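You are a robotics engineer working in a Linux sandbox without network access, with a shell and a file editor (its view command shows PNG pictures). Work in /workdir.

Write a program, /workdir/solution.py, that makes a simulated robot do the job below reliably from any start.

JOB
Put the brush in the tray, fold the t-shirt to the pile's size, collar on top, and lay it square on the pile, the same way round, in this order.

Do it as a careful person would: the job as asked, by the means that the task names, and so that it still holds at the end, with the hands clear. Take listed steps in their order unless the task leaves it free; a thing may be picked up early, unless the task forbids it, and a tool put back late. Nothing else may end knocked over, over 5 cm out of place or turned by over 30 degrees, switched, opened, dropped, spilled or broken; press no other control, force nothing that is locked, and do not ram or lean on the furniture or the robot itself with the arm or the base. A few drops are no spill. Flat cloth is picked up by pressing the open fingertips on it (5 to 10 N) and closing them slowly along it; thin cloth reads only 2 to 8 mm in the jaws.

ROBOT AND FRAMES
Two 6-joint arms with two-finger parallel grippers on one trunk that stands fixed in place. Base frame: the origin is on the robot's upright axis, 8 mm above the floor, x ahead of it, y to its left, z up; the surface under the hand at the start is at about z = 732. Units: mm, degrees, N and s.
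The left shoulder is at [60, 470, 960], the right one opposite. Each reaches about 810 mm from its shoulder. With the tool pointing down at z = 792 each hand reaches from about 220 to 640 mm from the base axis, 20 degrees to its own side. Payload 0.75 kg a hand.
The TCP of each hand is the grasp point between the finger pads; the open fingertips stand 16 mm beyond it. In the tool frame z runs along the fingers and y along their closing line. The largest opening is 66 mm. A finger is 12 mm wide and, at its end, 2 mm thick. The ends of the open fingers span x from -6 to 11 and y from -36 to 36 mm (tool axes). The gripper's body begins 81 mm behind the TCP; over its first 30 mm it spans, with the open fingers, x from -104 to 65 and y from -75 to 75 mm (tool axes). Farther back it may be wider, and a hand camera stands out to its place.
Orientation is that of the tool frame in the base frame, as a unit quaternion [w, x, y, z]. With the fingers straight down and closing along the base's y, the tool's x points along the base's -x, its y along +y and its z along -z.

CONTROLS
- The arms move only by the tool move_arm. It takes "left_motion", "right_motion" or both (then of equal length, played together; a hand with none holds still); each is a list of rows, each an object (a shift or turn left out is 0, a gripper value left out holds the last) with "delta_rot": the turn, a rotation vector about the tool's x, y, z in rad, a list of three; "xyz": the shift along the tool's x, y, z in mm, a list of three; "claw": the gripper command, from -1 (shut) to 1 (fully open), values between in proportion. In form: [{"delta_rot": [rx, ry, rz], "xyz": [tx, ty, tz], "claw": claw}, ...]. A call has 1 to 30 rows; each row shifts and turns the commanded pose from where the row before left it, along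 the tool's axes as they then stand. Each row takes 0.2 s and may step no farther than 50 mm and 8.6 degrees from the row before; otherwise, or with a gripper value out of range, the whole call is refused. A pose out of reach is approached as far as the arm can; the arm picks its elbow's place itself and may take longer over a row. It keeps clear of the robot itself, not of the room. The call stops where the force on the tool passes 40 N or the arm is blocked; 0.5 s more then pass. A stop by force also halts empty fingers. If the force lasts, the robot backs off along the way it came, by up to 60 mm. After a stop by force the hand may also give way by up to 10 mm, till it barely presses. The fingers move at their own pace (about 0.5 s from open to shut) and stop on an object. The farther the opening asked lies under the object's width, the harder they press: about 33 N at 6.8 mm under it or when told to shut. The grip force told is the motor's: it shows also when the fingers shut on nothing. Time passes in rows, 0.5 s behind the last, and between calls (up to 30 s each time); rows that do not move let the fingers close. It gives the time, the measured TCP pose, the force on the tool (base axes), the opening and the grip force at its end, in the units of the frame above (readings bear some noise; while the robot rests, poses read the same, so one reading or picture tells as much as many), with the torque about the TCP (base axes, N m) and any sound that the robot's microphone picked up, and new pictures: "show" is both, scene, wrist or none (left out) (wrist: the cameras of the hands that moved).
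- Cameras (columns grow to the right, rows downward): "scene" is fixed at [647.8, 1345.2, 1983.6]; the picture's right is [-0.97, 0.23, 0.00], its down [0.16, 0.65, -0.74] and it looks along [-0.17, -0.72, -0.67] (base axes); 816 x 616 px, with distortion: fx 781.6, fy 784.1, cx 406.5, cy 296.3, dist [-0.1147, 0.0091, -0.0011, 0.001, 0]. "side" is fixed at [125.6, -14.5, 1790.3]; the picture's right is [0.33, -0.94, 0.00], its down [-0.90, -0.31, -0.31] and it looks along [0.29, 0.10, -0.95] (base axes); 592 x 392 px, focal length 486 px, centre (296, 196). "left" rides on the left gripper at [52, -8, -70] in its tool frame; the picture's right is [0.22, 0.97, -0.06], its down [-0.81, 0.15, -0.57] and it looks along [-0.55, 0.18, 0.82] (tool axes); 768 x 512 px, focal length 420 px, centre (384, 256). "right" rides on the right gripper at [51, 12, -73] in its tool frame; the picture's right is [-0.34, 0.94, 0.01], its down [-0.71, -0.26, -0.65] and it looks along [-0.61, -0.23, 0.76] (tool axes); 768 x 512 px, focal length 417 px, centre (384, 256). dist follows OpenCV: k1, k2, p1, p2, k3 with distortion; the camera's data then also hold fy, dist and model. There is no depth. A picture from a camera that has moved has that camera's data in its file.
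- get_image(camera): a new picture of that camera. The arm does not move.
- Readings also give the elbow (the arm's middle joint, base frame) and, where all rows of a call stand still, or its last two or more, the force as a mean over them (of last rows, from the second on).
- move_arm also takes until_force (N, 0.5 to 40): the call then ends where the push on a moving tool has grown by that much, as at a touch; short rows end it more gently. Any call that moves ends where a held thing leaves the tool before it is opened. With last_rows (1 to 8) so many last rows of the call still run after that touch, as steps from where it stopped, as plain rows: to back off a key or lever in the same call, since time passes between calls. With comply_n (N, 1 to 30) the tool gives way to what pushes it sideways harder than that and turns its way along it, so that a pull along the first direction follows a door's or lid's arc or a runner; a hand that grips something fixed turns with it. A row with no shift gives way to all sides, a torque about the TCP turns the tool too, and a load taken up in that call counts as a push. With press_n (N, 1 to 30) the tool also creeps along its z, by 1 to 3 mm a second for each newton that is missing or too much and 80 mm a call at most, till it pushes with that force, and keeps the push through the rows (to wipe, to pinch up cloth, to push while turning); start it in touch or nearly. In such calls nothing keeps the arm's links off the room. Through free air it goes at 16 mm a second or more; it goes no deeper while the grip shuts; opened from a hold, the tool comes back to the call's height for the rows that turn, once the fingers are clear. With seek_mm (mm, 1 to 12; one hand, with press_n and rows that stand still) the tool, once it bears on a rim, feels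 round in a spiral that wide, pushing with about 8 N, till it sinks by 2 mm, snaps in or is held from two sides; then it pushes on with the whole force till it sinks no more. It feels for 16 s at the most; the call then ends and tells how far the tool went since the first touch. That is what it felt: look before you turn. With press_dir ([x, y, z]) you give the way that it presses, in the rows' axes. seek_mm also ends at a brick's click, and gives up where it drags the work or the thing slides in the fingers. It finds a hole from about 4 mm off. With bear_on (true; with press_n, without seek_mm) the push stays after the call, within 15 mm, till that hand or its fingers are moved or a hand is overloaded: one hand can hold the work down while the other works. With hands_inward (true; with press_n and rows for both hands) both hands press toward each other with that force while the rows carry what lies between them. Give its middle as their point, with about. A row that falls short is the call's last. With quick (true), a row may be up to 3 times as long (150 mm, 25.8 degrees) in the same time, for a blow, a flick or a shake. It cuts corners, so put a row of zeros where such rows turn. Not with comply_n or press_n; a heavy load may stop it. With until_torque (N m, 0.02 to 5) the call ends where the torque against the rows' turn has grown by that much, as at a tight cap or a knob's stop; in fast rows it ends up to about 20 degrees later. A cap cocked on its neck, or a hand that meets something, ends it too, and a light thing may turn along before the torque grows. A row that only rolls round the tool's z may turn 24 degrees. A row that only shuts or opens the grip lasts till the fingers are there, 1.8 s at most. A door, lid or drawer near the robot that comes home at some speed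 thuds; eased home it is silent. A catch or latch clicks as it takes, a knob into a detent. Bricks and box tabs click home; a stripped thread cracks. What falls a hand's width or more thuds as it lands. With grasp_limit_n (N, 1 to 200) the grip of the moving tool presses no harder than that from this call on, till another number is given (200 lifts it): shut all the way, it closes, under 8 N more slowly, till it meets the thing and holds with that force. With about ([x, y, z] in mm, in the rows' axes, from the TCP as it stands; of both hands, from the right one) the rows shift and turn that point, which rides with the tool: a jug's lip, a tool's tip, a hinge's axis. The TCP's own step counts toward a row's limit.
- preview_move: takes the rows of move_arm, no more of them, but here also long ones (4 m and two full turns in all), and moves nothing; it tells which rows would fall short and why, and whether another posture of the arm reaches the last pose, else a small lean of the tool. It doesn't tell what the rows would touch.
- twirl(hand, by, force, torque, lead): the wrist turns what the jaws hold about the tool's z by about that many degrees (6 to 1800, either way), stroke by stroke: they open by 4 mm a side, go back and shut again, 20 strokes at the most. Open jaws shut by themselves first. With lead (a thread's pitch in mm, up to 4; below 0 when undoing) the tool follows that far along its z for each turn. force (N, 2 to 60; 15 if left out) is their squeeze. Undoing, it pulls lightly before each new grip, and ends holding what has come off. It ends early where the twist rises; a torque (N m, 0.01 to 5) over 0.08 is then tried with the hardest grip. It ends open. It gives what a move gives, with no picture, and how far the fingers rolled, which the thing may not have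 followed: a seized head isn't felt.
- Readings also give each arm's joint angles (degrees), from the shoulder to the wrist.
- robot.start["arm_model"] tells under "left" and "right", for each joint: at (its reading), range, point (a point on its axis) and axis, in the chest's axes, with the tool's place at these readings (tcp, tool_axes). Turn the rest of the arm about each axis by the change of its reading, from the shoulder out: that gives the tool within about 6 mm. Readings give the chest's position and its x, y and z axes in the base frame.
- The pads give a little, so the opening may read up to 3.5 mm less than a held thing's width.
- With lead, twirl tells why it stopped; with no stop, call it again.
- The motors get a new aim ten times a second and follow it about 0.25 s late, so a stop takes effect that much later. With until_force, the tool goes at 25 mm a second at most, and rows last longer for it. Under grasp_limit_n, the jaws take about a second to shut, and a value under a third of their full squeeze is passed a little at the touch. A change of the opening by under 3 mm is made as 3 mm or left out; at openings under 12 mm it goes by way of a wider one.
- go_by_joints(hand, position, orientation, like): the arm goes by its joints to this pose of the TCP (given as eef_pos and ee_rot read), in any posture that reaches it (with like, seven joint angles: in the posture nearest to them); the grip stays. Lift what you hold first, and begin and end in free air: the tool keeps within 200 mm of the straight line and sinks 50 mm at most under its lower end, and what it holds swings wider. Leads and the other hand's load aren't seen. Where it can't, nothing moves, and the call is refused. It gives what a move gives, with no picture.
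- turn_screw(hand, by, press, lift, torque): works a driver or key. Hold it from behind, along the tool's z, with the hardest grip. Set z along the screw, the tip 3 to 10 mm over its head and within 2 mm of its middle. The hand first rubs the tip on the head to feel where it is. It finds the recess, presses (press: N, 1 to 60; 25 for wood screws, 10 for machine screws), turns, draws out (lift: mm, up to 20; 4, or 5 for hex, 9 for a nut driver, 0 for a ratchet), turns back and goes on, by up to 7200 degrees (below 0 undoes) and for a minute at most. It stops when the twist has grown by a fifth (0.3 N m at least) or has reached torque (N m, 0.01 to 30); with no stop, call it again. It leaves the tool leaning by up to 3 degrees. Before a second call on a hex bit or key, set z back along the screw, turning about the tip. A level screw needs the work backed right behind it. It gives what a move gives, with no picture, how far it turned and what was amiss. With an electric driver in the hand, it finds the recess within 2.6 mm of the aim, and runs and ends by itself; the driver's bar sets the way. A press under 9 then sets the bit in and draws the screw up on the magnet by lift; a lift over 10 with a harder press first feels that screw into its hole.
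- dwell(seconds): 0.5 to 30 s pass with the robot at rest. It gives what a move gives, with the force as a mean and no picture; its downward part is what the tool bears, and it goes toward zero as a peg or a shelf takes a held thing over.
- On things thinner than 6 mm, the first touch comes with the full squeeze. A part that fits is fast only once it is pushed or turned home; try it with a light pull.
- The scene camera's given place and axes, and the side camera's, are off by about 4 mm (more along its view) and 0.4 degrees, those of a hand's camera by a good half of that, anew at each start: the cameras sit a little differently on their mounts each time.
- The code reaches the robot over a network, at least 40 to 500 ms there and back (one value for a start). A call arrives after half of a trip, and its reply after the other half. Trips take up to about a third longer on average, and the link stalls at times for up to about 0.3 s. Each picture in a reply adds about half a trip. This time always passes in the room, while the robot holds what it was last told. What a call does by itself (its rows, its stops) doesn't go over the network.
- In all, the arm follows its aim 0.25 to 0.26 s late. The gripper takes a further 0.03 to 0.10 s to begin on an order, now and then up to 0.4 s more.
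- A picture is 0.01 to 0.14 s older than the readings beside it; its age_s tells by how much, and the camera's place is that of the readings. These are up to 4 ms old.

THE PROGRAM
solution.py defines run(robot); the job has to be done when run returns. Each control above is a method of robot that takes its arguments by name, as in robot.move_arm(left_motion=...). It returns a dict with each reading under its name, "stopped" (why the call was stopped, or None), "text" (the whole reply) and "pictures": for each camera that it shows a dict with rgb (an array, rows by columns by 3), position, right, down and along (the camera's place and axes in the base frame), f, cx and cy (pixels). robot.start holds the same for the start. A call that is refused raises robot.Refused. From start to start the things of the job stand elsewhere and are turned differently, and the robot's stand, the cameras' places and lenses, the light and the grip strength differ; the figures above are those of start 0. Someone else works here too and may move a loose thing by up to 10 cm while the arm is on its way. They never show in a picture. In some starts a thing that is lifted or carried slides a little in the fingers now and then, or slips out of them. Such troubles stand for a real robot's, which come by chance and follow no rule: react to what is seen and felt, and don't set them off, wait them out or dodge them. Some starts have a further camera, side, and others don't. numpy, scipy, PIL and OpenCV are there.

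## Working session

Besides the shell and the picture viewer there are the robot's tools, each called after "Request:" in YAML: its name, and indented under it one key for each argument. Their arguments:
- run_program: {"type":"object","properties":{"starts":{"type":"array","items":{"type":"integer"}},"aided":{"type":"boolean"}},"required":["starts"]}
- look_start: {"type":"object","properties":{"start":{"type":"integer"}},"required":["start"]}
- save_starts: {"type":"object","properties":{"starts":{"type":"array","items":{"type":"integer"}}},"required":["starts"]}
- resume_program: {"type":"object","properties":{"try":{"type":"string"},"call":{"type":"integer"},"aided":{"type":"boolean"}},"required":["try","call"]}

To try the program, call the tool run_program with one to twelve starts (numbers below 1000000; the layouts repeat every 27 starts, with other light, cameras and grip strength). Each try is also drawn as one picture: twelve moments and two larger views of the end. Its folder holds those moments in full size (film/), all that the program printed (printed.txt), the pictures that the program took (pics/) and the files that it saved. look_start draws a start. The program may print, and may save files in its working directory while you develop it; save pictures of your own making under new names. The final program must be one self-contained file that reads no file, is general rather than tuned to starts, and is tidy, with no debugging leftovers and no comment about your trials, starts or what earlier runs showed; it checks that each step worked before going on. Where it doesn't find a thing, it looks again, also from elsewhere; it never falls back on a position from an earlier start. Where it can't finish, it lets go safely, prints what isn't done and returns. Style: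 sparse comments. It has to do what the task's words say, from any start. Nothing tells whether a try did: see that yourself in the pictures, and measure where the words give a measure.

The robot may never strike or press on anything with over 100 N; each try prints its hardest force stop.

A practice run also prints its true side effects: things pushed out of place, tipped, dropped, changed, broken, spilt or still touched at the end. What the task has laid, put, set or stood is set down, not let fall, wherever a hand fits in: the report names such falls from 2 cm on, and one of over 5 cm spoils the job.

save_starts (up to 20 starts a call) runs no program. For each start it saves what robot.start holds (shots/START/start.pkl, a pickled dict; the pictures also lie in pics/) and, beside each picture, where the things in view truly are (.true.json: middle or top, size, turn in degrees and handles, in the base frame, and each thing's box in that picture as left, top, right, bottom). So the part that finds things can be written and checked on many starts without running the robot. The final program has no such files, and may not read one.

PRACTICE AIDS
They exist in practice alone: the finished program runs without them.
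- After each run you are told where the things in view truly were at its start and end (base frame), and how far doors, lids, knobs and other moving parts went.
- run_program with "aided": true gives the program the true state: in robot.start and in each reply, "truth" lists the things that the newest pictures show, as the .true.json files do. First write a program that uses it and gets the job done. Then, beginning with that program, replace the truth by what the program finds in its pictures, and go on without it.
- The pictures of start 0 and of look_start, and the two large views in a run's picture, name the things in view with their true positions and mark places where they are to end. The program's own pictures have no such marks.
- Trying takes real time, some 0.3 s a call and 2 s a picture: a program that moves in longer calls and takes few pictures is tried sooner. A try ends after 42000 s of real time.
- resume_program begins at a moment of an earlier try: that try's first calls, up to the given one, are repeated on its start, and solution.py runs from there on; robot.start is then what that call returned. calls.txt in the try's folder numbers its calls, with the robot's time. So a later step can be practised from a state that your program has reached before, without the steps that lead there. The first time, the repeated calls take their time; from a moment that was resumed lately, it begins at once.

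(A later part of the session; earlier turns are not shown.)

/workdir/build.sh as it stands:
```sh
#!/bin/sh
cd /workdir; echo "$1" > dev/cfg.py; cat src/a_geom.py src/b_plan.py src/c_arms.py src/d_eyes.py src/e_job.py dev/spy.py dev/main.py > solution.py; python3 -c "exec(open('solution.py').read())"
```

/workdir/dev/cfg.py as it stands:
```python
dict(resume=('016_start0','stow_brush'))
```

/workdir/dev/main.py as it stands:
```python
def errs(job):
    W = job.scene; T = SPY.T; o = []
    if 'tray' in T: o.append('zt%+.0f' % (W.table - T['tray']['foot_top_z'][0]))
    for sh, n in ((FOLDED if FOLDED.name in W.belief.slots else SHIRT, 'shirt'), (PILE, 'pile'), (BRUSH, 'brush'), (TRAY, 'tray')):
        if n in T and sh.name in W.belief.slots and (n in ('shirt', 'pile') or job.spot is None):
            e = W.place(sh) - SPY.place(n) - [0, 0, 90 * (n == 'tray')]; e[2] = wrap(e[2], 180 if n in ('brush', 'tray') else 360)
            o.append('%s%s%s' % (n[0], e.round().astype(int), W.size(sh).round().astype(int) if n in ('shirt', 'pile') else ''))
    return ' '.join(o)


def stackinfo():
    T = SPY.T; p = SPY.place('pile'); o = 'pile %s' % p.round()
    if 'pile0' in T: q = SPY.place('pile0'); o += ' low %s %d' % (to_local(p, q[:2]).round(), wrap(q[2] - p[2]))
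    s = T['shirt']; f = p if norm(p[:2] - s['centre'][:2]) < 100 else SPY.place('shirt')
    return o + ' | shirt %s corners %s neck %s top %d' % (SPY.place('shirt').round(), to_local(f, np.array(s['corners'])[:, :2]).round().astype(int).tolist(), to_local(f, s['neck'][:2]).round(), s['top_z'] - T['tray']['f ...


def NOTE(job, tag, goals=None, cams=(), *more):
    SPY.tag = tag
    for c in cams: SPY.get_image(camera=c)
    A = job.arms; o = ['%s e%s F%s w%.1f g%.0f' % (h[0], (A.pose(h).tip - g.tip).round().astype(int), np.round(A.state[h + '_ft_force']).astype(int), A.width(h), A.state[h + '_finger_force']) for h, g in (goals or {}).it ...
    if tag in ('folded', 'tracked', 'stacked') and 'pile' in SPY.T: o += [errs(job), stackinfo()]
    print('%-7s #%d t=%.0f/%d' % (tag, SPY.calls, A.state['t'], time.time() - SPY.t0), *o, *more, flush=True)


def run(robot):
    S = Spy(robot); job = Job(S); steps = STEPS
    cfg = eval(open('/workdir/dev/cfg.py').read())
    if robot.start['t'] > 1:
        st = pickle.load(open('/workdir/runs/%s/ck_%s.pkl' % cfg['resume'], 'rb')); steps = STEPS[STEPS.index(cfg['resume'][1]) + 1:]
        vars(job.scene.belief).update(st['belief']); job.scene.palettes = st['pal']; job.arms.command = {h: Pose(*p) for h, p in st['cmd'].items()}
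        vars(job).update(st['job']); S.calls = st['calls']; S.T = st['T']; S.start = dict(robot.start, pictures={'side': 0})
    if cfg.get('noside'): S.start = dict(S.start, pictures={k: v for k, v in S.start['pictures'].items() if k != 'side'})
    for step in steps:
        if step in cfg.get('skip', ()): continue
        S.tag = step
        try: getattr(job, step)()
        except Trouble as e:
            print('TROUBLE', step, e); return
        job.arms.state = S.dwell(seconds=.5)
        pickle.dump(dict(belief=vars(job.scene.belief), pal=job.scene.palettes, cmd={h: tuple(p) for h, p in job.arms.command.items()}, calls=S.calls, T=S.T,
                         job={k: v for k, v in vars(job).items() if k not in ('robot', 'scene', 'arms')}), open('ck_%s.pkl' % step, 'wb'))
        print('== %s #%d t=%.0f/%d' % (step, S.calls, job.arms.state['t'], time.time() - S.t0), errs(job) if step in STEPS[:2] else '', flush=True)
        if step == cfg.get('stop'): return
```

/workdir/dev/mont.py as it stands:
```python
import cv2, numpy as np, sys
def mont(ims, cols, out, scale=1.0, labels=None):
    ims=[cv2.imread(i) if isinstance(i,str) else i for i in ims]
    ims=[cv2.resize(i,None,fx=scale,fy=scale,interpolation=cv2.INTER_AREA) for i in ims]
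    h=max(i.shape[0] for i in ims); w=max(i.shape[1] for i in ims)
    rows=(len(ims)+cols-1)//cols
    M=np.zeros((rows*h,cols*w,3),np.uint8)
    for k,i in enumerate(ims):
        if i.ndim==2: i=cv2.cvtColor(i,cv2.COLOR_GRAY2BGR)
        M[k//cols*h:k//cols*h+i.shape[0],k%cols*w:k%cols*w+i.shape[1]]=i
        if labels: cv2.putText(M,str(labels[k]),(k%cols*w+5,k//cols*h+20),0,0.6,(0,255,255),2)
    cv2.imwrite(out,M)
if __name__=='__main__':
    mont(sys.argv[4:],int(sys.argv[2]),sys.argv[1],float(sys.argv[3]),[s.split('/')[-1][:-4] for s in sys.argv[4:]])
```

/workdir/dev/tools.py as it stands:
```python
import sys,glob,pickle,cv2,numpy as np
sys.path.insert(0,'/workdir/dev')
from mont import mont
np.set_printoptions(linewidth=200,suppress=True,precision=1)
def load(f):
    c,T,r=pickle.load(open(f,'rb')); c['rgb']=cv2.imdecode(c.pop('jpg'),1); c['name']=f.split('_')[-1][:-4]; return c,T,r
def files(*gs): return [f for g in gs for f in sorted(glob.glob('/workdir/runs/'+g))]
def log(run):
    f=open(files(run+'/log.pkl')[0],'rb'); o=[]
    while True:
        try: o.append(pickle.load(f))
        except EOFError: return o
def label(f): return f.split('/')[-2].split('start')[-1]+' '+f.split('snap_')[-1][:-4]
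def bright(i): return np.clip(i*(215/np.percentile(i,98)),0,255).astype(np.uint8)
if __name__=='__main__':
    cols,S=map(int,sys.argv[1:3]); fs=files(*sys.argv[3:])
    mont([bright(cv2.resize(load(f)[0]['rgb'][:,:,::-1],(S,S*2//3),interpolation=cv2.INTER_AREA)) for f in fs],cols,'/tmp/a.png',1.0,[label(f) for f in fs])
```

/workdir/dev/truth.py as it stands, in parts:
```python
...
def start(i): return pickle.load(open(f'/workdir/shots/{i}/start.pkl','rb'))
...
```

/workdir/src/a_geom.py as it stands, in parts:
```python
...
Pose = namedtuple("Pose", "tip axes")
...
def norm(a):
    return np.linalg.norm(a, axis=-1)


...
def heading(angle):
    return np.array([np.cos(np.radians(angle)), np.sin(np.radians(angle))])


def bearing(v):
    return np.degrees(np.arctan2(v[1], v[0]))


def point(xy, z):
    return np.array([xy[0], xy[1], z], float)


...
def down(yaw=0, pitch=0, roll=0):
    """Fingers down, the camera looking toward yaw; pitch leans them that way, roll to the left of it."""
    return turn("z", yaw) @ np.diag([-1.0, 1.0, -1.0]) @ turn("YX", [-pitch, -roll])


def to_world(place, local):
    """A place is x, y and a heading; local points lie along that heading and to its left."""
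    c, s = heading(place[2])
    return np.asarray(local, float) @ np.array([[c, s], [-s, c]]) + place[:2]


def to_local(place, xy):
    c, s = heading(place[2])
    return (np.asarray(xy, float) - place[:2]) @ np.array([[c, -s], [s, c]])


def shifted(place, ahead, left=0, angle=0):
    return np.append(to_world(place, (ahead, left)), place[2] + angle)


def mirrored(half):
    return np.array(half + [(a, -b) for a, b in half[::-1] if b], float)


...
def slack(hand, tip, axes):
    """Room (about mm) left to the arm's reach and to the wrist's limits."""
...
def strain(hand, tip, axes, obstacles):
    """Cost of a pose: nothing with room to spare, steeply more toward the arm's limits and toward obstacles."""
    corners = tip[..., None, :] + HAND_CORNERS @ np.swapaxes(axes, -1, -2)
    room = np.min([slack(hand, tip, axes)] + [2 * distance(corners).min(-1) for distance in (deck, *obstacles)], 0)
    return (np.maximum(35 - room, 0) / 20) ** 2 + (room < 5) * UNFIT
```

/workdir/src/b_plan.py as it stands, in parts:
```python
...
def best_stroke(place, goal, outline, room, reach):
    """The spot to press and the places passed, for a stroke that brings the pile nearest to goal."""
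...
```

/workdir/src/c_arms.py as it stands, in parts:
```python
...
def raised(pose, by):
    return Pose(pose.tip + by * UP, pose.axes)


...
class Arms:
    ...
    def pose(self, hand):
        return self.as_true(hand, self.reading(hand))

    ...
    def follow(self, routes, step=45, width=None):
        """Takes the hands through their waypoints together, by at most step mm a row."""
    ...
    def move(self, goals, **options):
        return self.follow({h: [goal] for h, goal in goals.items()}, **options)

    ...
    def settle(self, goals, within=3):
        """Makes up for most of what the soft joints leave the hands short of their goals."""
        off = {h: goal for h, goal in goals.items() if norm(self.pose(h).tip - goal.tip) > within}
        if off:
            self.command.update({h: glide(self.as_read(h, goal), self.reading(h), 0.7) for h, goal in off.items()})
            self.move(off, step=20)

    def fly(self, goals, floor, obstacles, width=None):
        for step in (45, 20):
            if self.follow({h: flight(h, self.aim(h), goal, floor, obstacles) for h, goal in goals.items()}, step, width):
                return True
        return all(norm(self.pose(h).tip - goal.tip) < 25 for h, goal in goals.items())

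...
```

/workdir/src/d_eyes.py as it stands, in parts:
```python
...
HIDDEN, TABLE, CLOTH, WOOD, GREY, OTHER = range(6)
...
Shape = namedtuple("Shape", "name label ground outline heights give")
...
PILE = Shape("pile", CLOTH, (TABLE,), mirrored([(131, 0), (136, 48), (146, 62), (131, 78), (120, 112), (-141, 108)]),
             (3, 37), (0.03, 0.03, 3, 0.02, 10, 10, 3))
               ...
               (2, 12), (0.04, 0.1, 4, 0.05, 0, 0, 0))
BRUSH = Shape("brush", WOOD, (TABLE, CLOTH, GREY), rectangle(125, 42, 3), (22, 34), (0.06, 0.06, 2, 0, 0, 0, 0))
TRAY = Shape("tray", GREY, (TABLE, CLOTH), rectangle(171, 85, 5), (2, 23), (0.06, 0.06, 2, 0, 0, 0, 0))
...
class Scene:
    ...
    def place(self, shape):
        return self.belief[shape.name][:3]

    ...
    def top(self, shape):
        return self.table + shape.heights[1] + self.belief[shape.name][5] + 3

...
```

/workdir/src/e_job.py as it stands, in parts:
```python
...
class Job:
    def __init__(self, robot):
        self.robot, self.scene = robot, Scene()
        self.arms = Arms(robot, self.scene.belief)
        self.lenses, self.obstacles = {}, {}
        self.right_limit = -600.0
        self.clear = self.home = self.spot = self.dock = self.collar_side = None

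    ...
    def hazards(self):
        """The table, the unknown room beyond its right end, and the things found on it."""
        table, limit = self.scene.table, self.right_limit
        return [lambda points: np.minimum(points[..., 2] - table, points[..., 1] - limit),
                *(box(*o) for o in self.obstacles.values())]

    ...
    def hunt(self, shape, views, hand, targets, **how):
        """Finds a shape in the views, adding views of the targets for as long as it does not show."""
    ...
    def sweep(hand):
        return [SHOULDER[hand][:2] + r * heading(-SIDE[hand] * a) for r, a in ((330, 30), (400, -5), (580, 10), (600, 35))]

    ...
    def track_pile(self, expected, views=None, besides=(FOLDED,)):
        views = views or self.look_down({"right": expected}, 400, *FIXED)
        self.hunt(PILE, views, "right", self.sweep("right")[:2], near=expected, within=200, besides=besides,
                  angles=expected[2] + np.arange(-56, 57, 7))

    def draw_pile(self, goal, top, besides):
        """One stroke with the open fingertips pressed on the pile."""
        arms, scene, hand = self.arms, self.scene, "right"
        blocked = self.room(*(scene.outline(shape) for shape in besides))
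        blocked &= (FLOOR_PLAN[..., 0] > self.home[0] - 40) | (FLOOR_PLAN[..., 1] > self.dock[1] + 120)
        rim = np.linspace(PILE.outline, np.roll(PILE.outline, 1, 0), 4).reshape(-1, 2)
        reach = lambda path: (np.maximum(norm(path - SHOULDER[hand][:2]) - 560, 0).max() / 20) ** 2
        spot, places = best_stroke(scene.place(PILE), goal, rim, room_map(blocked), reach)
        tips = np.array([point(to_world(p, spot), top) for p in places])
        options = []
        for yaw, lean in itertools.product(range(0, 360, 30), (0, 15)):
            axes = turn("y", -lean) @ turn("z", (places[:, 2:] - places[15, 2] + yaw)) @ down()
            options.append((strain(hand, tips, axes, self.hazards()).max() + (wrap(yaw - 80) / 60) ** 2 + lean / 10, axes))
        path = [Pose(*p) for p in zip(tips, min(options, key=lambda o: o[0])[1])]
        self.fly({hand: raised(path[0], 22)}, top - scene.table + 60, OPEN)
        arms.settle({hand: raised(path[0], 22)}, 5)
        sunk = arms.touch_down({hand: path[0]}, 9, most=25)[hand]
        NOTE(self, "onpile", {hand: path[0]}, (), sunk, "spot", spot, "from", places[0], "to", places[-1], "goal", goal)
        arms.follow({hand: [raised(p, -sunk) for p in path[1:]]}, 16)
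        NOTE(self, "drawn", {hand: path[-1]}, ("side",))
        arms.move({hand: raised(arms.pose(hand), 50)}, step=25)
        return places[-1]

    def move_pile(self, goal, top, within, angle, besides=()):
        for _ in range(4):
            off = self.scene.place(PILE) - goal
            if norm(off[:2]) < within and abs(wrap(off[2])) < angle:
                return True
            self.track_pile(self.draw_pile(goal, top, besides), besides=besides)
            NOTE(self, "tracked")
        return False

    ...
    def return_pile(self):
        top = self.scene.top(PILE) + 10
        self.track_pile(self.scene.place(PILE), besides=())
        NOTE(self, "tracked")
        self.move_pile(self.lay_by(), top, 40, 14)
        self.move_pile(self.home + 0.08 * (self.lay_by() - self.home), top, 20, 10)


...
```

View /tmp/a.png

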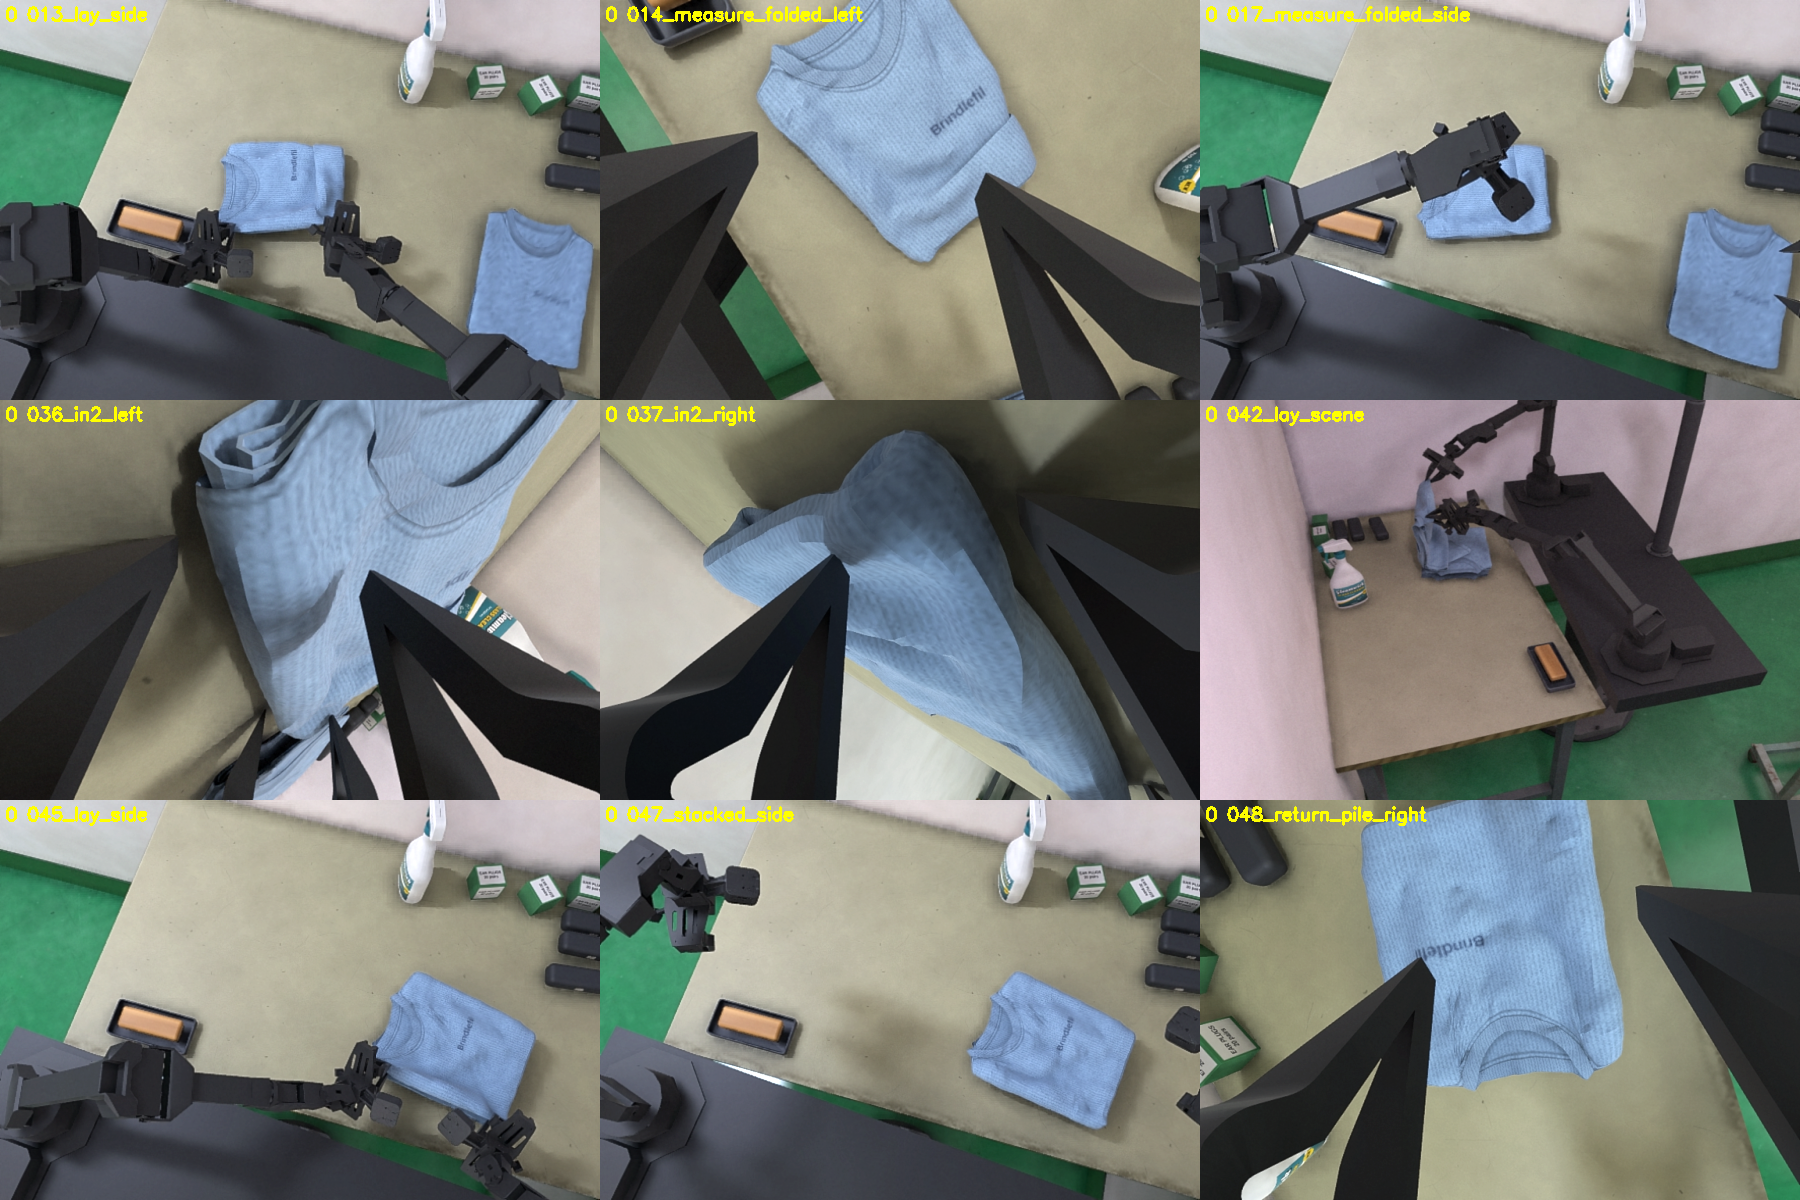

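```bash
cd /workdir && cat > dev/showlog.py <<'E'
import sys
from tools import *
from scipy.spatial.transform import Rotation
run=sys.argv[1]; L=log(run); first=int(sys.argv[2]); a,b=map(int,sys.argv[3:5]); hs=sys.argv[5:] or ['left','right']
for i,(n,kw,r) in enumerate(L):
    t=r['t']
    if a<=t<=b:
        o=[]
        for h in hs:
            ax=Rotation.from_quat(np.roll(r[h+'_ee_rot'],-1)).as_matrix(); tip=r[h+'_eef_pos']+16*ax[:,2]
            o.append('%s n%d %s z%s J%s F%s w%.0f'%(h[0],len(kw.get(h+'_motion',[])),tip.round().astype(int),(ax[:,2]*100).round().astype(int),np.delete(np.round(r[h+'_joint angles']).astype(int),2),np.round(r[h+'_ft_force']).astype(int),r[h+'_width']))
        print('%.1f %s'%(t,n[:4]),*o)
E
cd dev; python3 showlog.py '017*' 0 147 173 right; python3 showlog.py '017*' 0 244 252; python3 - <<'E'
import pickle
s=pickle.load(open('/workdir/shots/0/start.pkl','rb'))
m=s['arm_model']['right']
print(m if not isinstance(m,dict) else {k:(v if k!='joints' else [(j['range']) for j in v]) for k,v in m.items()})
E
```

```text
147.6 move r n1 [534 -58 759] z[ 32   0 -95] J[ 46  61  47 -15  60  47] F[-12 -12   2] w66
148.7 move r n1 [534 -53 759] z[ 33   2 -94] J[ 46  61  47 -15  58  47] F[0 0 0] w66
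150.2 move r n4 [534 -53 738] z[ 33   2 -94] J[ 46  63  47 -15  57  47] F[-11 -11   5] w66
151.2 move r n1 [536 -51 737] z[ 33   3 -94] J[ 46  63  46 -15  56  47] F[-11 -11  10] w66
152.1 move r n1 [537 -50 737] z[ 34   3 -94] J[ 46  64  46 -16  56  48] F[-8 -8 10] w66
154.7 move r n7 [538 -48 737] z[ 35   3 -94] J[ 46  64  46 -16  56  48] F[-10 -11   7] w7
159.5 move r n16 [ 323   -8 1141] z[ 60  17 -78] J[ 73  20  53 -32  85 142] F[ -4 -12  -7] w6
163.1 move r n10 [570  54 957] z[ 78  37 -51] J[ 52  48  51 -46  33 149] F[ -9 -12   1] w6
166.6 move r n10 [413  13 779] z[ 53  30 -80] J[ 60  43  86 -46  25 175] F[ 4  6 -1] w6
167.5 move r n1 [413  13 779] z[ 53  30 -79] J[ 60  43  86 -47  25 175] F[ 3  5 -1] w6
169.1 move r n1 [413  13 779] z[ 53  30 -79] J[ 60  43  86 -47  25 175] F[ 3  5 -1] w6
170.1 move r n2 [413  14 779] z[ 53  30 -80] J[ 60  43  86 -46  25 175] F[1 3 0] w22
171.1 move r n5 [413  14 779] z[ 53  30 -80] J[ 60  43  86 -46  25 175] F[ 1  3 -1] w22
172.3 dwel r n0 [413  14 779] z[ 53  30 -80] J[ 60  43  86 -46  25 175] F[1 2 0] w22
244.1 move l n2 [306 190 770] z[ 62 -17 -77] J[  65   22  138 -104   30   75] F[-2  4  4] w56 r n2 [396 -25 762] z[ 61  17 -78] J[ 63  42  93 -62  32  15] F[-4 -8  5] w56
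245.0 move l n1 [311 190 766] z[ 62 -16 -77] J[  65   23  137 -104   31   75] F[-3  4  4] w56 r n1 [398 -22 763] z[ 61  18 -77] J[ 63  42  93 -63  32  16] F[-4 -6  4] w56
246.4 move l n3 [313 189 750] z[ 63 -15 -76] J[  65   26  137 -109   32   81] F[-10   9  21] w55 r n3 [400 -20 750] z[ 62  19 -77] J[ 63  44  92 -66  31  19] F[ -6 -10  11] w56
247.9 move l n4 [320 185 751] z[ 62 -18 -76] J[  63   26  136 -113   31   82] F[ 0  0 -1] w55 r n4 [417  -5 750] z[ 62  20 -76] J[ 62  47  86 -63  31  14] F[ 6 10 -2] w55
250.9 move l n5 [342 204 738] z[ 64 -15 -76] J[  58   30  136 -119   32   87] F[2 4 6] w8 r n5 [421  -6 743] z[ 62  19 -76] J[ 62  48  86 -63  31  15] F[1 1 4] w8
{'at': [51.95, 16.75, 0.0, 75.56, 0.07, 89.13, 51.69], 'range': [[-175.0, 175.0], [-104.0, 70.0], [0.0, 0.0], [2.0, 178.0], [-175.0, 175.0], [-105.0, 126.0], [-175.0, 175.0]], 'point': [[60.0, -470.0, -48.0], [60.0, -470.0, 0.0], [60.0, -470.0, 0.0], [148.4, -357.0, 270.1], [271.6, -199.6, 262.0], [333.2, -120.9, 258.0], [331.4, -122.9, 153.3]], 'axis': [[0.0, 0.0, 1.0], [-0.7875, 0.6163, 0.0], [0.0, 0.0, 0.0], [-0.7875, 0.6163, 0.0], [0.6158, 0.7869, -0.0403], [-0.7875, 0.6163, 0.0012], [-0.0165, -0.0192, -0.9997]], 'slides': [False, False, False, False, False, False, False], 'tcp': [329.9, -124.8, 58.3], 'tool_axes': [[-0.9999, -0.0037, 0.0158], [-0.004, 0.9998, -0.0191], [-0.0157, -0.0191, -0.9997]]}
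```

```bash
cd /workdir/dev && python3 - <<'E'
from tools import *
a=load(files('017*/snap_048*')[0]); b=load(files('017*/snap_046*')[0]); c=load(files('017*/snap_047*')[0]); d=load(files('017*/snap_051*')[0])
print(a[1]['shirt']); print(a[1]['pile'])
ims=[a[0]['rgb'],cv2.resize(b[0]['rgb'][170:290,270:450],(768,512),interpolation=cv2.INTER_CUBIC),cv2.resize(c[0]['rgb'][160:340,320:590],(768,512),interpolation=cv2.INTER_CUBIC),d[0]['rgb']]
mont([bright(i[:,:,::-1]) for i in ims],2,'/tmp/a.png',1.0,['']*4)
E
```

```text
{'name': 'blue work t-shirt', 'centre': [431.0, -243.0, 786.0], 'corners': [[332.0, -96.0, 792.0], [312.0, -370.0, 784.0], [512.0, -386.0, 797.0], [567.0, -124.0, 787.0]], 'top_z': 815.0, 'own_corners': [[411.0, -100.0, 774.0], [482.0, -114.0, 776.0], [393.0, -200.0, 776.0], [506.0, -218.0, 789.0]], 'lies_open': 0.27, 'neck': [435.0, -99.0, 781.0]}
{'name': 'folded blue work t-shirt', 'centre': [431.0, -244.0, 764.0], 'size': [234.0, 303.0, 21.0], 'yaw': -8.0, 'tilt': 0, 'foot_top_z': [753.0, 775.0]}
```

View /tmp/a.png

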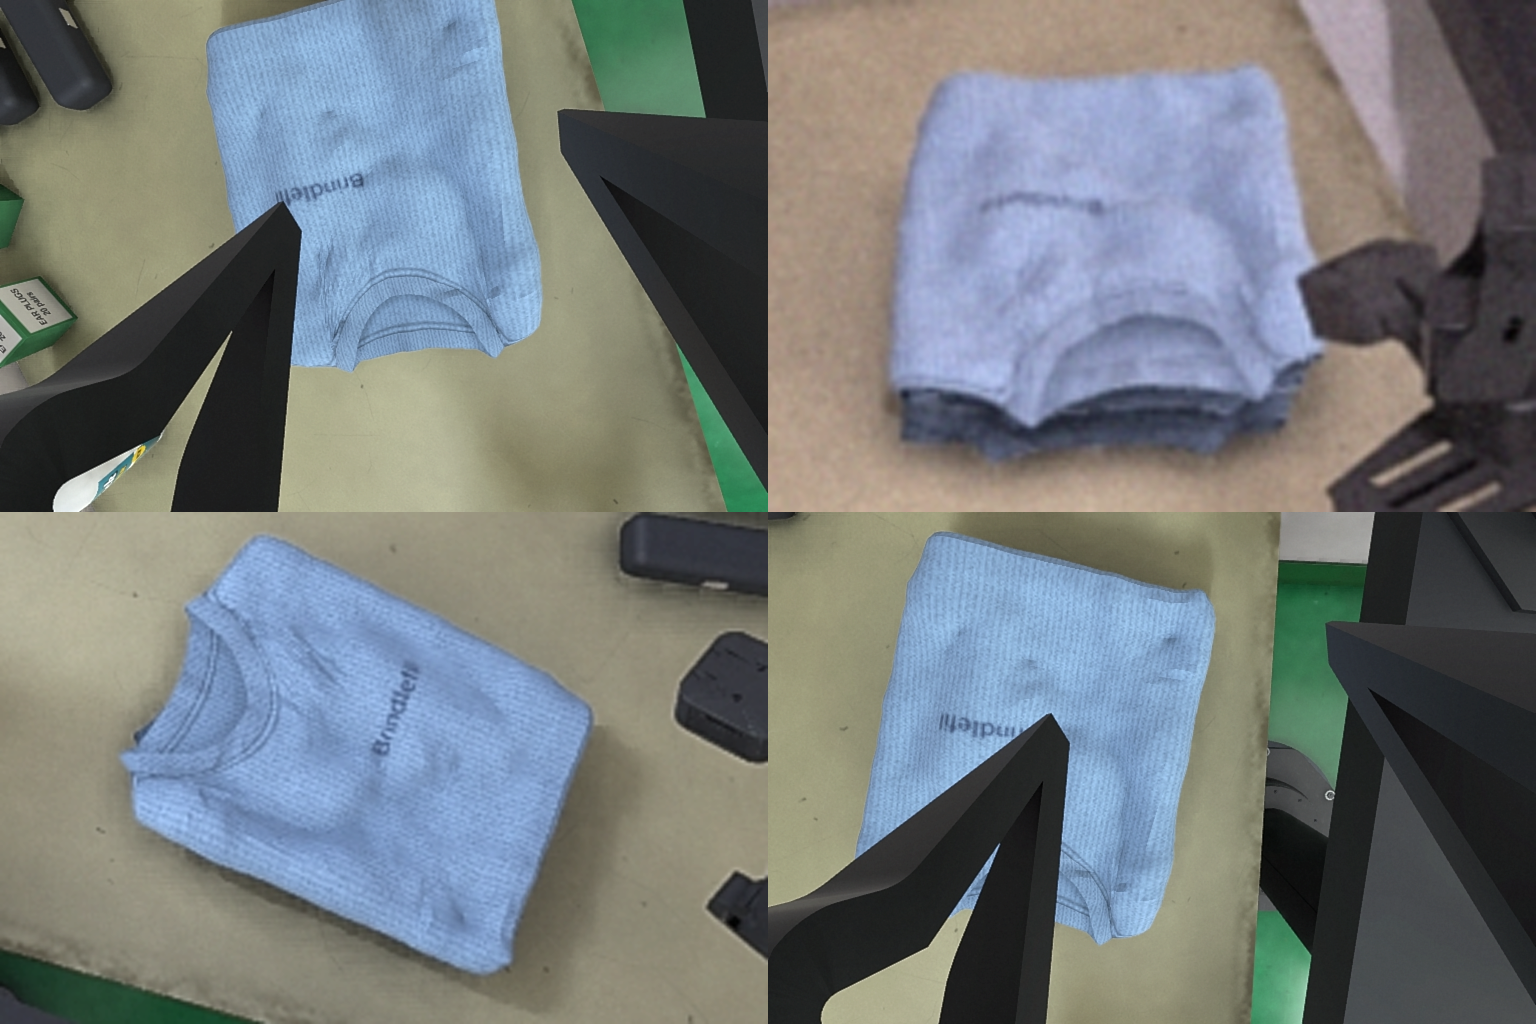

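```bash
cd /workdir && python3 - <<'E'
import re
p='src/d_eyes.py'; s=open(p).read()
s=s.replace('''BRUSH = Shape(''','''STACK = Shape("stack", CLOTH, (TABLE,), mirrored([(138, 0), (142, 50), (150, 65), (130, 116), (-143, 114)]),
              (3, 62), (0.04, 0.05, 6, 0.04, 10, 10, 3))
BRUSH = Shape(''')
open(p,'w').write(s)
p='src/e_job.py'; s=open(p).read()
s=s.replace('''        self.hunt(PILE, views, "right", self.sweep("right")[:2], near=expected''','''        self.hunt(self.pile, views, "right", self.sweep("right")[:2], near=expected''')
s=s.replace("best_stroke(scene.place(PILE)","best_stroke(scene.place(self.pile)").replace("off = self.scene.place(PILE) - goal","off = self.scene.place(self.pile) - goal")
s=s.replace('''        top = self.scene.top(PILE) + 10
''','''        top = self.scene.top(PILE) + 10
        self.pile = STACK
''').replace("        self.right_limit = -600.0\n","        self.right_limit, self.pile = -600.0, PILE\n")
open(p,'w').write(s)
p='dev/main.py'; s=open(p).read()
s=s.replace("('robot', 'scene', 'arms')","('robot', 'scene', 'arms', 'pile')").replace("(PILE, 'pile'), (BRUSH","(job.pile, 'pile'), (BRUSH")
open(p,'w').write(s)
E
./build.sh "dict(resume=('017_start0','stack_shirt'))"
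```

```text
(no output)
```

Request:
resume_program:
  try: "017_start0"
  call: 212
  aided: true

```text
start 0: the program ran to its end; ended at 347 s after 64 calls; force stops 1, the hardest at 43 N; side effects: tee pile was pushed out of place; picture: runs/018_start0/film.png
truly, at the start (base frame, mm): brush middle [715.0, -241.0, 752.0], turned -118.0 degrees; tray top [277.0, 380.0, 736.0], turned -86.0 degrees; blue work t-shirt middle [431.0, 59.0, 737.0], its own corners (two of the hem, then the upper outer ends) [[301.0, -164.0, 734.0], [274.0, 263.0, 735.0], [377.0, 375.0, 735.0], [417.0, -262.0, 735.0]], the middle of its top edge [283.0, 49.0, 741.0], 59% lying open; tray middle [277.0, 380.0, 743.0], turned -86.0 degrees; folded blue work t-shirt middle [423.0, -415.0, 764.0], turned -88.0 degrees; folded blue work t-shirt middle [435.0, -427.0, 743.0], turned -91.0 degrees
truly, at the end (base frame, mm): brush middle [279.0, 378.0, 756.0], turned -176.0 degrees; tray top [277.0, 380.0, 736.0], turned -86.0 degrees; blue work t-shirt middle [424.0, -404.0, 766.0], its own corners (two of the hem, then the upper outer ends) [[544.0, -356.0, 758.0], [542.0, -395.0, 751.0], [450.0, -357.0, 776.0], [468.0, -452.0, 744.0]], the middle of its top edge [551.0, -411.0, 773.0], 22% lying open; folded blue work t-shirt middle [431.0, -244.0, 764.0], turned -8.0 degrees; tray middle [277.0, 380.0, 743.0], turned -86.0 degrees; folded blue work t-shirt middle [443.0, -233.0, 743.0], turned -10.0 degrees; glasses case middle [687.0, -477.0, 751.0], turned -80.0 degrees
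7  77][286 213] p[ -7 -72 -59][290 236] pile [ 431. -244.   82.] low [ 13. -10.] -2 | shirt [ 417. -330.   32.] corners [[81, -22], [-104, 147], [-228, 45], [-96, -163]] neck [   3. -100.] top 87
onpile  #229 t=296/159 r e[ 1  1 -3] F[-1 -2 14] w65.5 g0 8.5 spot [-90.  60.] from [ 424.2 -316.2   23.3] to [ 427.6 -294.9    9.2] goal [ 421.4 -306.4    2.3]
drawn   #231 t=297/194 r e[  1 -13  -3] F[-10 -14  22] w65.2 g0
tracked #236 t=301/219 zt+2 s[ 37 447  83][286 213] p[-10 -58 -70][290 236] pile [ 431. -243.   82.] low [ 12. -10.] -2 | shirt [ 418. -320.   26.] corners [[83, -41], [-73, 156], [-221, 58], [-100, -165]] neck [   3. -107.] top 82
onpile  #238 t=306/239 r e[0 1 1] F[2 1 8] w65.9 g0 4.5 spot [  0. -60.] from [ 420.8 -301.1   11.9] to [ 418.4 -407.7    3.8] goal [ 420.  -407.6    2.3]
drawn   #240 t=308/271 r e[ -4   2 -11] F[ 8  1 -4] w65.9 g0
tracked #245 t=312/275 zt+2 s[ 31 479  82][286 213] p[ -1 -94 -58][290 236] pile [ 431. -243.   82.] low [ 12. -10.] -2 | shirt [ 423. -352.   26.] corners [[125, 108], [-130, 87], [-128, -87], [134, -108]] neck [142.  -4.] top 75
onpile  #248 t=318/293 r e[-1  1 -2] F[-2  0  8] w65.9 g0 4.5 spot [ 45. -40.] from [ 430.  -337.    24.1] to [ 420.5 -407.     1.6] goal [ 420.  -407.6    2.3]
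drawn   #250 t=320/322 r e[ -1   2 -14] F[ 8  1 -4] w65.9 g0
tracked #255 t=323/349 zt+2 s[ 33 511  98][286 213] p[  -9 -120  -73][290 236] pile [ 431. -244.   82.] low [ 13. -10.] -2 | shirt [ 422. -384.   10.] corners [[124, 100], [-137, 88], [-127, -88], [140, -100]] neck [129. -16.] top 75
onpile  #257 t=328/361 r e[ 2  4 -2] F[ 0  1 10] w65.9 g0 4.5 spot [ 22.5 -20. ] from [ 422.3 -364.1    9.2] to [ 419.8 -407.8    2.8] goal [ 420.  -407.6    2.3]
drawn   #259 t=330/383 r e[ -2   2 -11] F[ 8  1 -4] w65.9 g0
tracked #264 t=333/400 zt+2 s[ 30 518 101][286 213] p[  -6 -122  -71][290 236] pile [ 431. -244.   82.] low [ 13. -10.] -2 | shirt [ 425. -391.    7.] corners [[126, 85], [-141, 90], [-128, -90], [142, -85]] neck [125. -24.] top 74
onpile  #268 t=340/431 r e[ 2  3 -7] F[-4  0 11] w65.5 g0 12.5 spot [ 22.5 -40. ] from [ 425.1 -366.3   10.5] to [ 419.6 -407.8    2.9] goal [ 420.  -407.6    2.3]
drawn   #270 t=341/453 r e[ -2   2 -19] F[ 9  1 -4] w65.9 g0
tracked #275 t=345/475 zt+2 s[ 30 523 103][286 213] p[  -7 -126  -72][290 236] pile [ 431. -244.   82.] low [ 13. -10.] -2 | shirt [ 425. -396.    6.] corners [[126, 83], [-142, 90], [-127, -90], [143, -83]] neck [124. -28.] top 76
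== return_pile #276 t=347/476
```

```bash
cd /workdir
cat > dev/exp.py <<'E'
def EXP(job):
    A = job.arms; W = job.scene; h = 'right'
    def stroke(spot, d, R, L, z=14, width=0):
        SPY.get_image(camera='side'); p = SPY.place('pile'); p0 = p.copy(); ps = []
        for k in range(int(L / 5) + 1):
            ps.append(p); p = shifted(p, *(5 * heading(d)), np.degrees(5 / R))
        tips = np.array([point(to_world(q, spot), W.table + z) for q in ps]); opts = []
        for lean, side in itertools.product((15, 25, 35), (-30, -15, 0, 15, 30)):
            axes = np.array([down(q[2] + d, lean, side) for q in ps])
            opts.append((strain(h, tips, axes, job.hazards()).max() + ((lean - 35) / 12) ** 2 + (side / 20) ** 2, lean, side, axes))
        c, lean, side, axes = min(opts, key=lambda o: o[0])
        path = [Pose(*q) for q in zip(tips, axes)]
        back = lambda q, a, by: Pose(q.tip - by * point(heading(a + d), 0), q.axes)
        s = back(path[0], p0[2], 35)
        job.fly({h: raised(s, 20)}, 130, width); A.move({h: s}, step=10); A.settle({h: s})
        NOTE(job, 'pre', {h: s}, (), round(c, 1), lean, side)
        A.follow({h: path}, 12)
        NOTE(job, 'pushed', {h: path[-1]}, ('side', 'right'))
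        q = SPY.place('pile'); tl = to_local(q, A.pose(h).tip[:2])
        print('   want', ps[-1], 'got', q, 'R', round(norm(q[:2] - p0[:2]) / np.radians(q[2] - p0[2] + .01)), 'dir', round(bearing(q - p0) - (q[2] + p0[2]) / 2), 'tip', tl, stackinfo())
        e = back(A.pose(h), q[2], 20); A.follow({h: [e, raised(back(e, q[2], 10), 100)]})
    stroke((135, -90), 180, -130, 70)
    stroke((105, 112), -90, -110, 70)
    stroke((-140, 90), 0, -130, 50, z=25)
    stroke((85, 112), -90, -180, 60, width=60)
    stroke((0, 112), -90, 1e6, 60, width=60)
E
python3 - <<'E'
p='/workdir/dev/main.py'; s=open(p).read()
s=s.replace("    for step in steps:\n","    if cfg.get('exp'): exec(open('/workdir/dev/exp.py').read(), globals()); return EXP(job)\n    for step in steps:\n")
open(p,'w').write(s)
E
./build.sh "dict(resume=('017_start0','stack_shirt'),exp=1)"
```

```text
(no output)
```

Request:
resume_program:
  try: "017_start0"
  call: 212
  aided: true

```text
start 0: the program crashed; ended at 282 s after 3 calls; force stops 0; side effects: tee pile was pushed out of place; picture: runs/019_start0/film.png
truly, at the start (base frame, mm): brush middle [715.0, -241.0, 752.0], turned -118.0 degrees; tray top [277.0, 380.0, 736.0], turned -86.0 degrees; blue work t-shirt middle [431.0, 59.0, 737.0], its own corners (two of the hem, then the upper outer ends) [[301.0, -164.0, 734.0], [274.0, 263.0, 735.0], [377.0, 375.0, 735.0], [417.0, -262.0, 735.0]], the middle of its top edge [283.0, 49.0, 741.0], 59% lying open; tray middle [277.0, 380.0, 743.0], turned -86.0 degrees; folded blue work t-shirt middle [423.0, -415.0, 764.0], turned -88.0 degrees; folded blue work t-shirt middle [435.0, -427.0, 743.0], turned -91.0 degrees
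truly, at the end (base frame, mm): brush middle [279.0, 378.0, 756.0], turned -176.0 degrees; tray top [277.0, 380.0, 736.0], turned -86.0 degrees; blue work t-shirt middle [431.0, -243.0, 786.0], its own corners (two of the hem, then the upper outer ends) [[411.0, -100.0, 774.0], [482.0, -114.0, 776.0], [393.0, -200.0, 776.0], [506.0, -218.0, 789.0]], the middle of its top edge [435.0, -99.0, 781.0], 27% lying open; folded blue work t-shirt middle [431.0, -244.0, 764.0], turned -8.0 degrees; folded blue work t-shirt middle [443.0, -233.0, 743.0], turned -10.0 degrees; spray bottle middle [807.0, -59.0, 867.0], turned -161.0 degrees; tray middle [277.0, 380.0, 743.0], turned -86.0 degrees; ear plug carton middle [851.0, -225.0, 762.0], turned -67.0 degrees
   ! 214 start ['right hand out of reach, approached as far as the arm can: row 20 (row 20: joint 2 at its end (1 is at the shoulder); short by 7.0 mm and 2.0 degrees)']
   ! 215 start ['right hand out of reach, approached as far as the arm can: row 6 (row 6: joint 2 at its end (1 is at the shoulder); short by 15.0 mm and 0.0 degrees)']
Traceback (most recent call last):
  File "solution.py", line 1241, in run
    if cfg.get('exp'): exec(open('/workdir/dev/exp.py').read(), globals()); return EXP(job)
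                                                                                   ~~~^^^^^
  File "<string>", line 22, in EXP
  File "<string>", line 15, in stroke
  File "solution.py", line 751, in fly
    raise Trouble("an arm is held up on its way")
<run_path>.Trouble: an arm is held up on its way
```

```bash
cd /workdir && python3 - <<'E'
p='dev/exp.py'; s=open(p).read()
s=s[:s.index("    stroke((135")]+'''    stroke((-140, 90), 0, -130, 50)
    stroke((105, 112), -90, -120, 70)
    stroke((-140, 90), 0, -130, 40, z=25)
    stroke((85, 112), -90, -180, 60, width=60)
    stroke((0, 112), -90, 1e6, 60, width=60)
'''
open(p,'w').write(s)
E
```

```text
(no output)
```

Request:
resume_program:
  try: "017_start0"
  call: 212
  aided: true

```text
start 0: the program crashed; ended at 313 s after 27 calls; force stops 0; side effects: tee pile was pushed out of place; tee pile was pushed out of place; picture: runs/020_start0/film.png
truly, at the start (base frame, mm): brush middle [715.0, -241.0, 752.0], turned -118.0 degrees; tray top [277.0, 380.0, 736.0], turned -86.0 degrees; blue work t-shirt middle [431.0, 59.0, 737.0], its own corners (two of the hem, then the upper outer ends) [[301.0, -164.0, 734.0], [274.0, 263.0, 735.0], [377.0, 375.0, 735.0], [417.0, -262.0, 735.0]], the middle of its top edge [283.0, 49.0, 741.0], 59% lying open; tray middle [277.0, 380.0, 743.0], turned -86.0 degrees; folded blue work t-shirt middle [423.0, -415.0, 764.0], turned -88.0 degrees; folded blue work t-shirt middle [435.0, -427.0, 743.0], turned -91.0 degrees
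truly, at the end (base frame, mm): brush middle [279.0, 378.0, 756.0], turned -176.0 degrees; tray top [277.0, 380.0, 736.0], turned -86.0 degrees; blue work t-shirt middle [549.0, -214.0, 786.0], its own corners (two of the hem, then the upper outer ends) [[675.0, -143.0, 774.0], [688.0, -214.0, 776.0], [575.0, -163.0, 776.0], [601.0, -275.0, 788.0]], the middle of its top edge [685.0, -164.0, 781.0], 27% lying open; folded blue work t-shirt middle [549.0, -214.0, 764.0], turned -75.0 degrees; spray bottle middle [807.0, -59.0, 867.0], turned -161.0 degrees; folded blue work t-shirt middle [512.0, -229.0, 743.0], turned -56.0 degrees; tray middle [277.0, 380.0, 743.0], turned -86.0 degrees; ear plug carton middle [851.0, -225.0, 762.0], turned -67.0 degrees; ear plug carton middle [859.0, -351.0, 760.0], turned -139.0 degrees
pre     #216 t=280/3 r e[-1  1 -1] F[-5  2  3] w0.0 g26 0.6 35 15
pushed  #219 t=283/28 r e[ 7 -6 -1] F[ 2 -5  4] w0.0 g26
   want [ 446.3 -196.7   60. ] got [ 456. -196.   61.] R -148 dir -9 tip [-145.5   91.4] pile [ 456. -196.   61.] low [ 2. -4.] -1 | shirt [ 456. -196.   60.] corners [[135, 117], [-140, 102], [-130, -98], [136, -121]] neck [144.  14.] top 83
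pre     #224 t=291/33 r e[ 1 -5 -4] F[-4 -9  2] w0.0 g25 2.6 25 15
pushed  #227 t=294/70 r e[-16  23   3] F[-13  -8   9] w0.0 g26
   want [ 505.2 -244.4   27.6] got [ 508. -229.   33.] R -126 dir -79 tip [103.7 117.5] pile [ 508. -229.   33.] low [ 3. -1.] 2 | shirt [ 508. -229.   32.] corners [[134, 117], [-141, 102], [-130, -98], [135, -121]] neck [144.  15.] top 83
pre     #232 t=303/88 r e[ 0  0 -1] F[-4 -5  3] w0.0 g26 0.6 35 -15
pushed  #235 t=306/108 r e[-1 -3 -2] F[-5 -7  4] w0.0 g26
   want [ 544.  -212.    15.4] got [ 549. -214.   15.] R -139 dir -4 tip [-146.1   89.6] pile [ 549. -214.   15.] low [-40.  -5.] 19 | shirt [ 548. -214.   14.] corners [[135, 116], [-140, 104], [-131, -96], [134, -122]] neck [144.  13.] top 83
   ! 238 pushed ['right hand out of reach, approached as far as the arm can: row 11 (row 11: joint 2 at its end (1 is at the shoulder); short by 8.0 mm and 2.0 degrees)']
   ! 239 pushed ['right hand out of reach, approached as far as the arm can: row 8 (row 8: joint 2 at its end (1 is at the shoulder); short by 12.0 mm and 0.0 degrees)']
Traceback (most recent call last):
  File "solution.py", line 1241, in run
    if cfg.get('exp'): exec(open('/workdir/dev/exp.py').read(), globals()); return EXP(job)
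                                                                                   ~~~^^^^^
  File "<string>", line 25, in EXP
  File "<string>", line 15, in stroke
  File "solution.py", line 751, in fly
    raise Trouble("an arm is held up on its way")
<run_path>.Trouble: an arm is held up on its way
```

```bash
cd /workdir
cd dev && python3 - <<'E'
from tools import *
exec(open('/workdir/src/a_geom.py').read())
for run in ('016*','019*','020*','013*','014*','015*'):
  for d in files(run):
    try: L=log(d.split('/')[-1])
    except Exception: continue
    for n,kw,r in L:
        if 'out of reach' in r['text']:
            l=[x for x in r['text'].split('\n') if 'out of reach' in x][0]; h=l.split()[0]
            ax=Rotation.from_quat(np.roll(r[h+'_ee_rot'],-1)).as_matrix(); tip=r[h+'_eef_pos']+16*ax[:,2]
            print(d[-11:],h,tip.round(),(ax[:,2]*100).round(),np.round(r[h+'_joint angles']),'slack',slack(h,tip,ax).round(1),l[-75:])
E
```

```text
/016_start0 right [ 739. -254.  755.] [ 60.  -2. -80.] [ 22.  70.   0.  35. -21.  42.  54.] slack 0.1 joint 2 at its end (1 is at the shoulder); short by 5.0 mm and 0.0 degrees)
/016_start0 right [ 738. -256.  754.] [ 60.  -3. -80.] [ 22.  70.   0.  35. -21.  43.  55.] slack 0.1 joint 2 at its end (1 is at the shoulder); short by 6.0 mm and 0.0 degrees)
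/019_start0 right [ 518. -109.  866.] [ 17. -28. -94.] [ 45.  65.   0.  18. -19. 101. 128.] slack 1.0 joint 2 at its end (1 is at the shoulder); short by 7.0 mm and 2.0 degrees)
/019_start0 right [503. -89. 864.] [ 19. -28. -94.] [ 48.  67.   0.  14. -20. 102. 137.] slack 0.1 oint 2 at its end (1 is at the shoulder); short by 15.0 mm and 0.0 degrees)
/020_start0 right [585. -55. 849.] [ 52. -10. -85.] [ 46.  70.   0.  15. -27.  78. 116.] slack 0.3 joint 2 at its end (1 is at the shoulder); short by 8.0 mm and 2.0 degrees)
/020_start0 right [583. -53. 866.] [ 52.  -9. -85.] [ 47.  69.   0.  14. -27.  79. 117.] slack 0.4 oint 2 at its end (1 is at the shoulder); short by 12.0 mm and 0.0 degrees)
014_start35 right [ 486. -174.  834.] [ 23.  -0. -97.] [ 38.  33.   0.  84. -10.  53. -71.] slack 119.0 (row 4: the arm would meet the other arm; short by 19.0 mm and 8.0 degrees)
```

```bash
cd /workdir && python3 dev/tools.py 3 520 '020*/snap_00[1245]*' '020*/snap_00[78]*'
```

```text
(no output)
```

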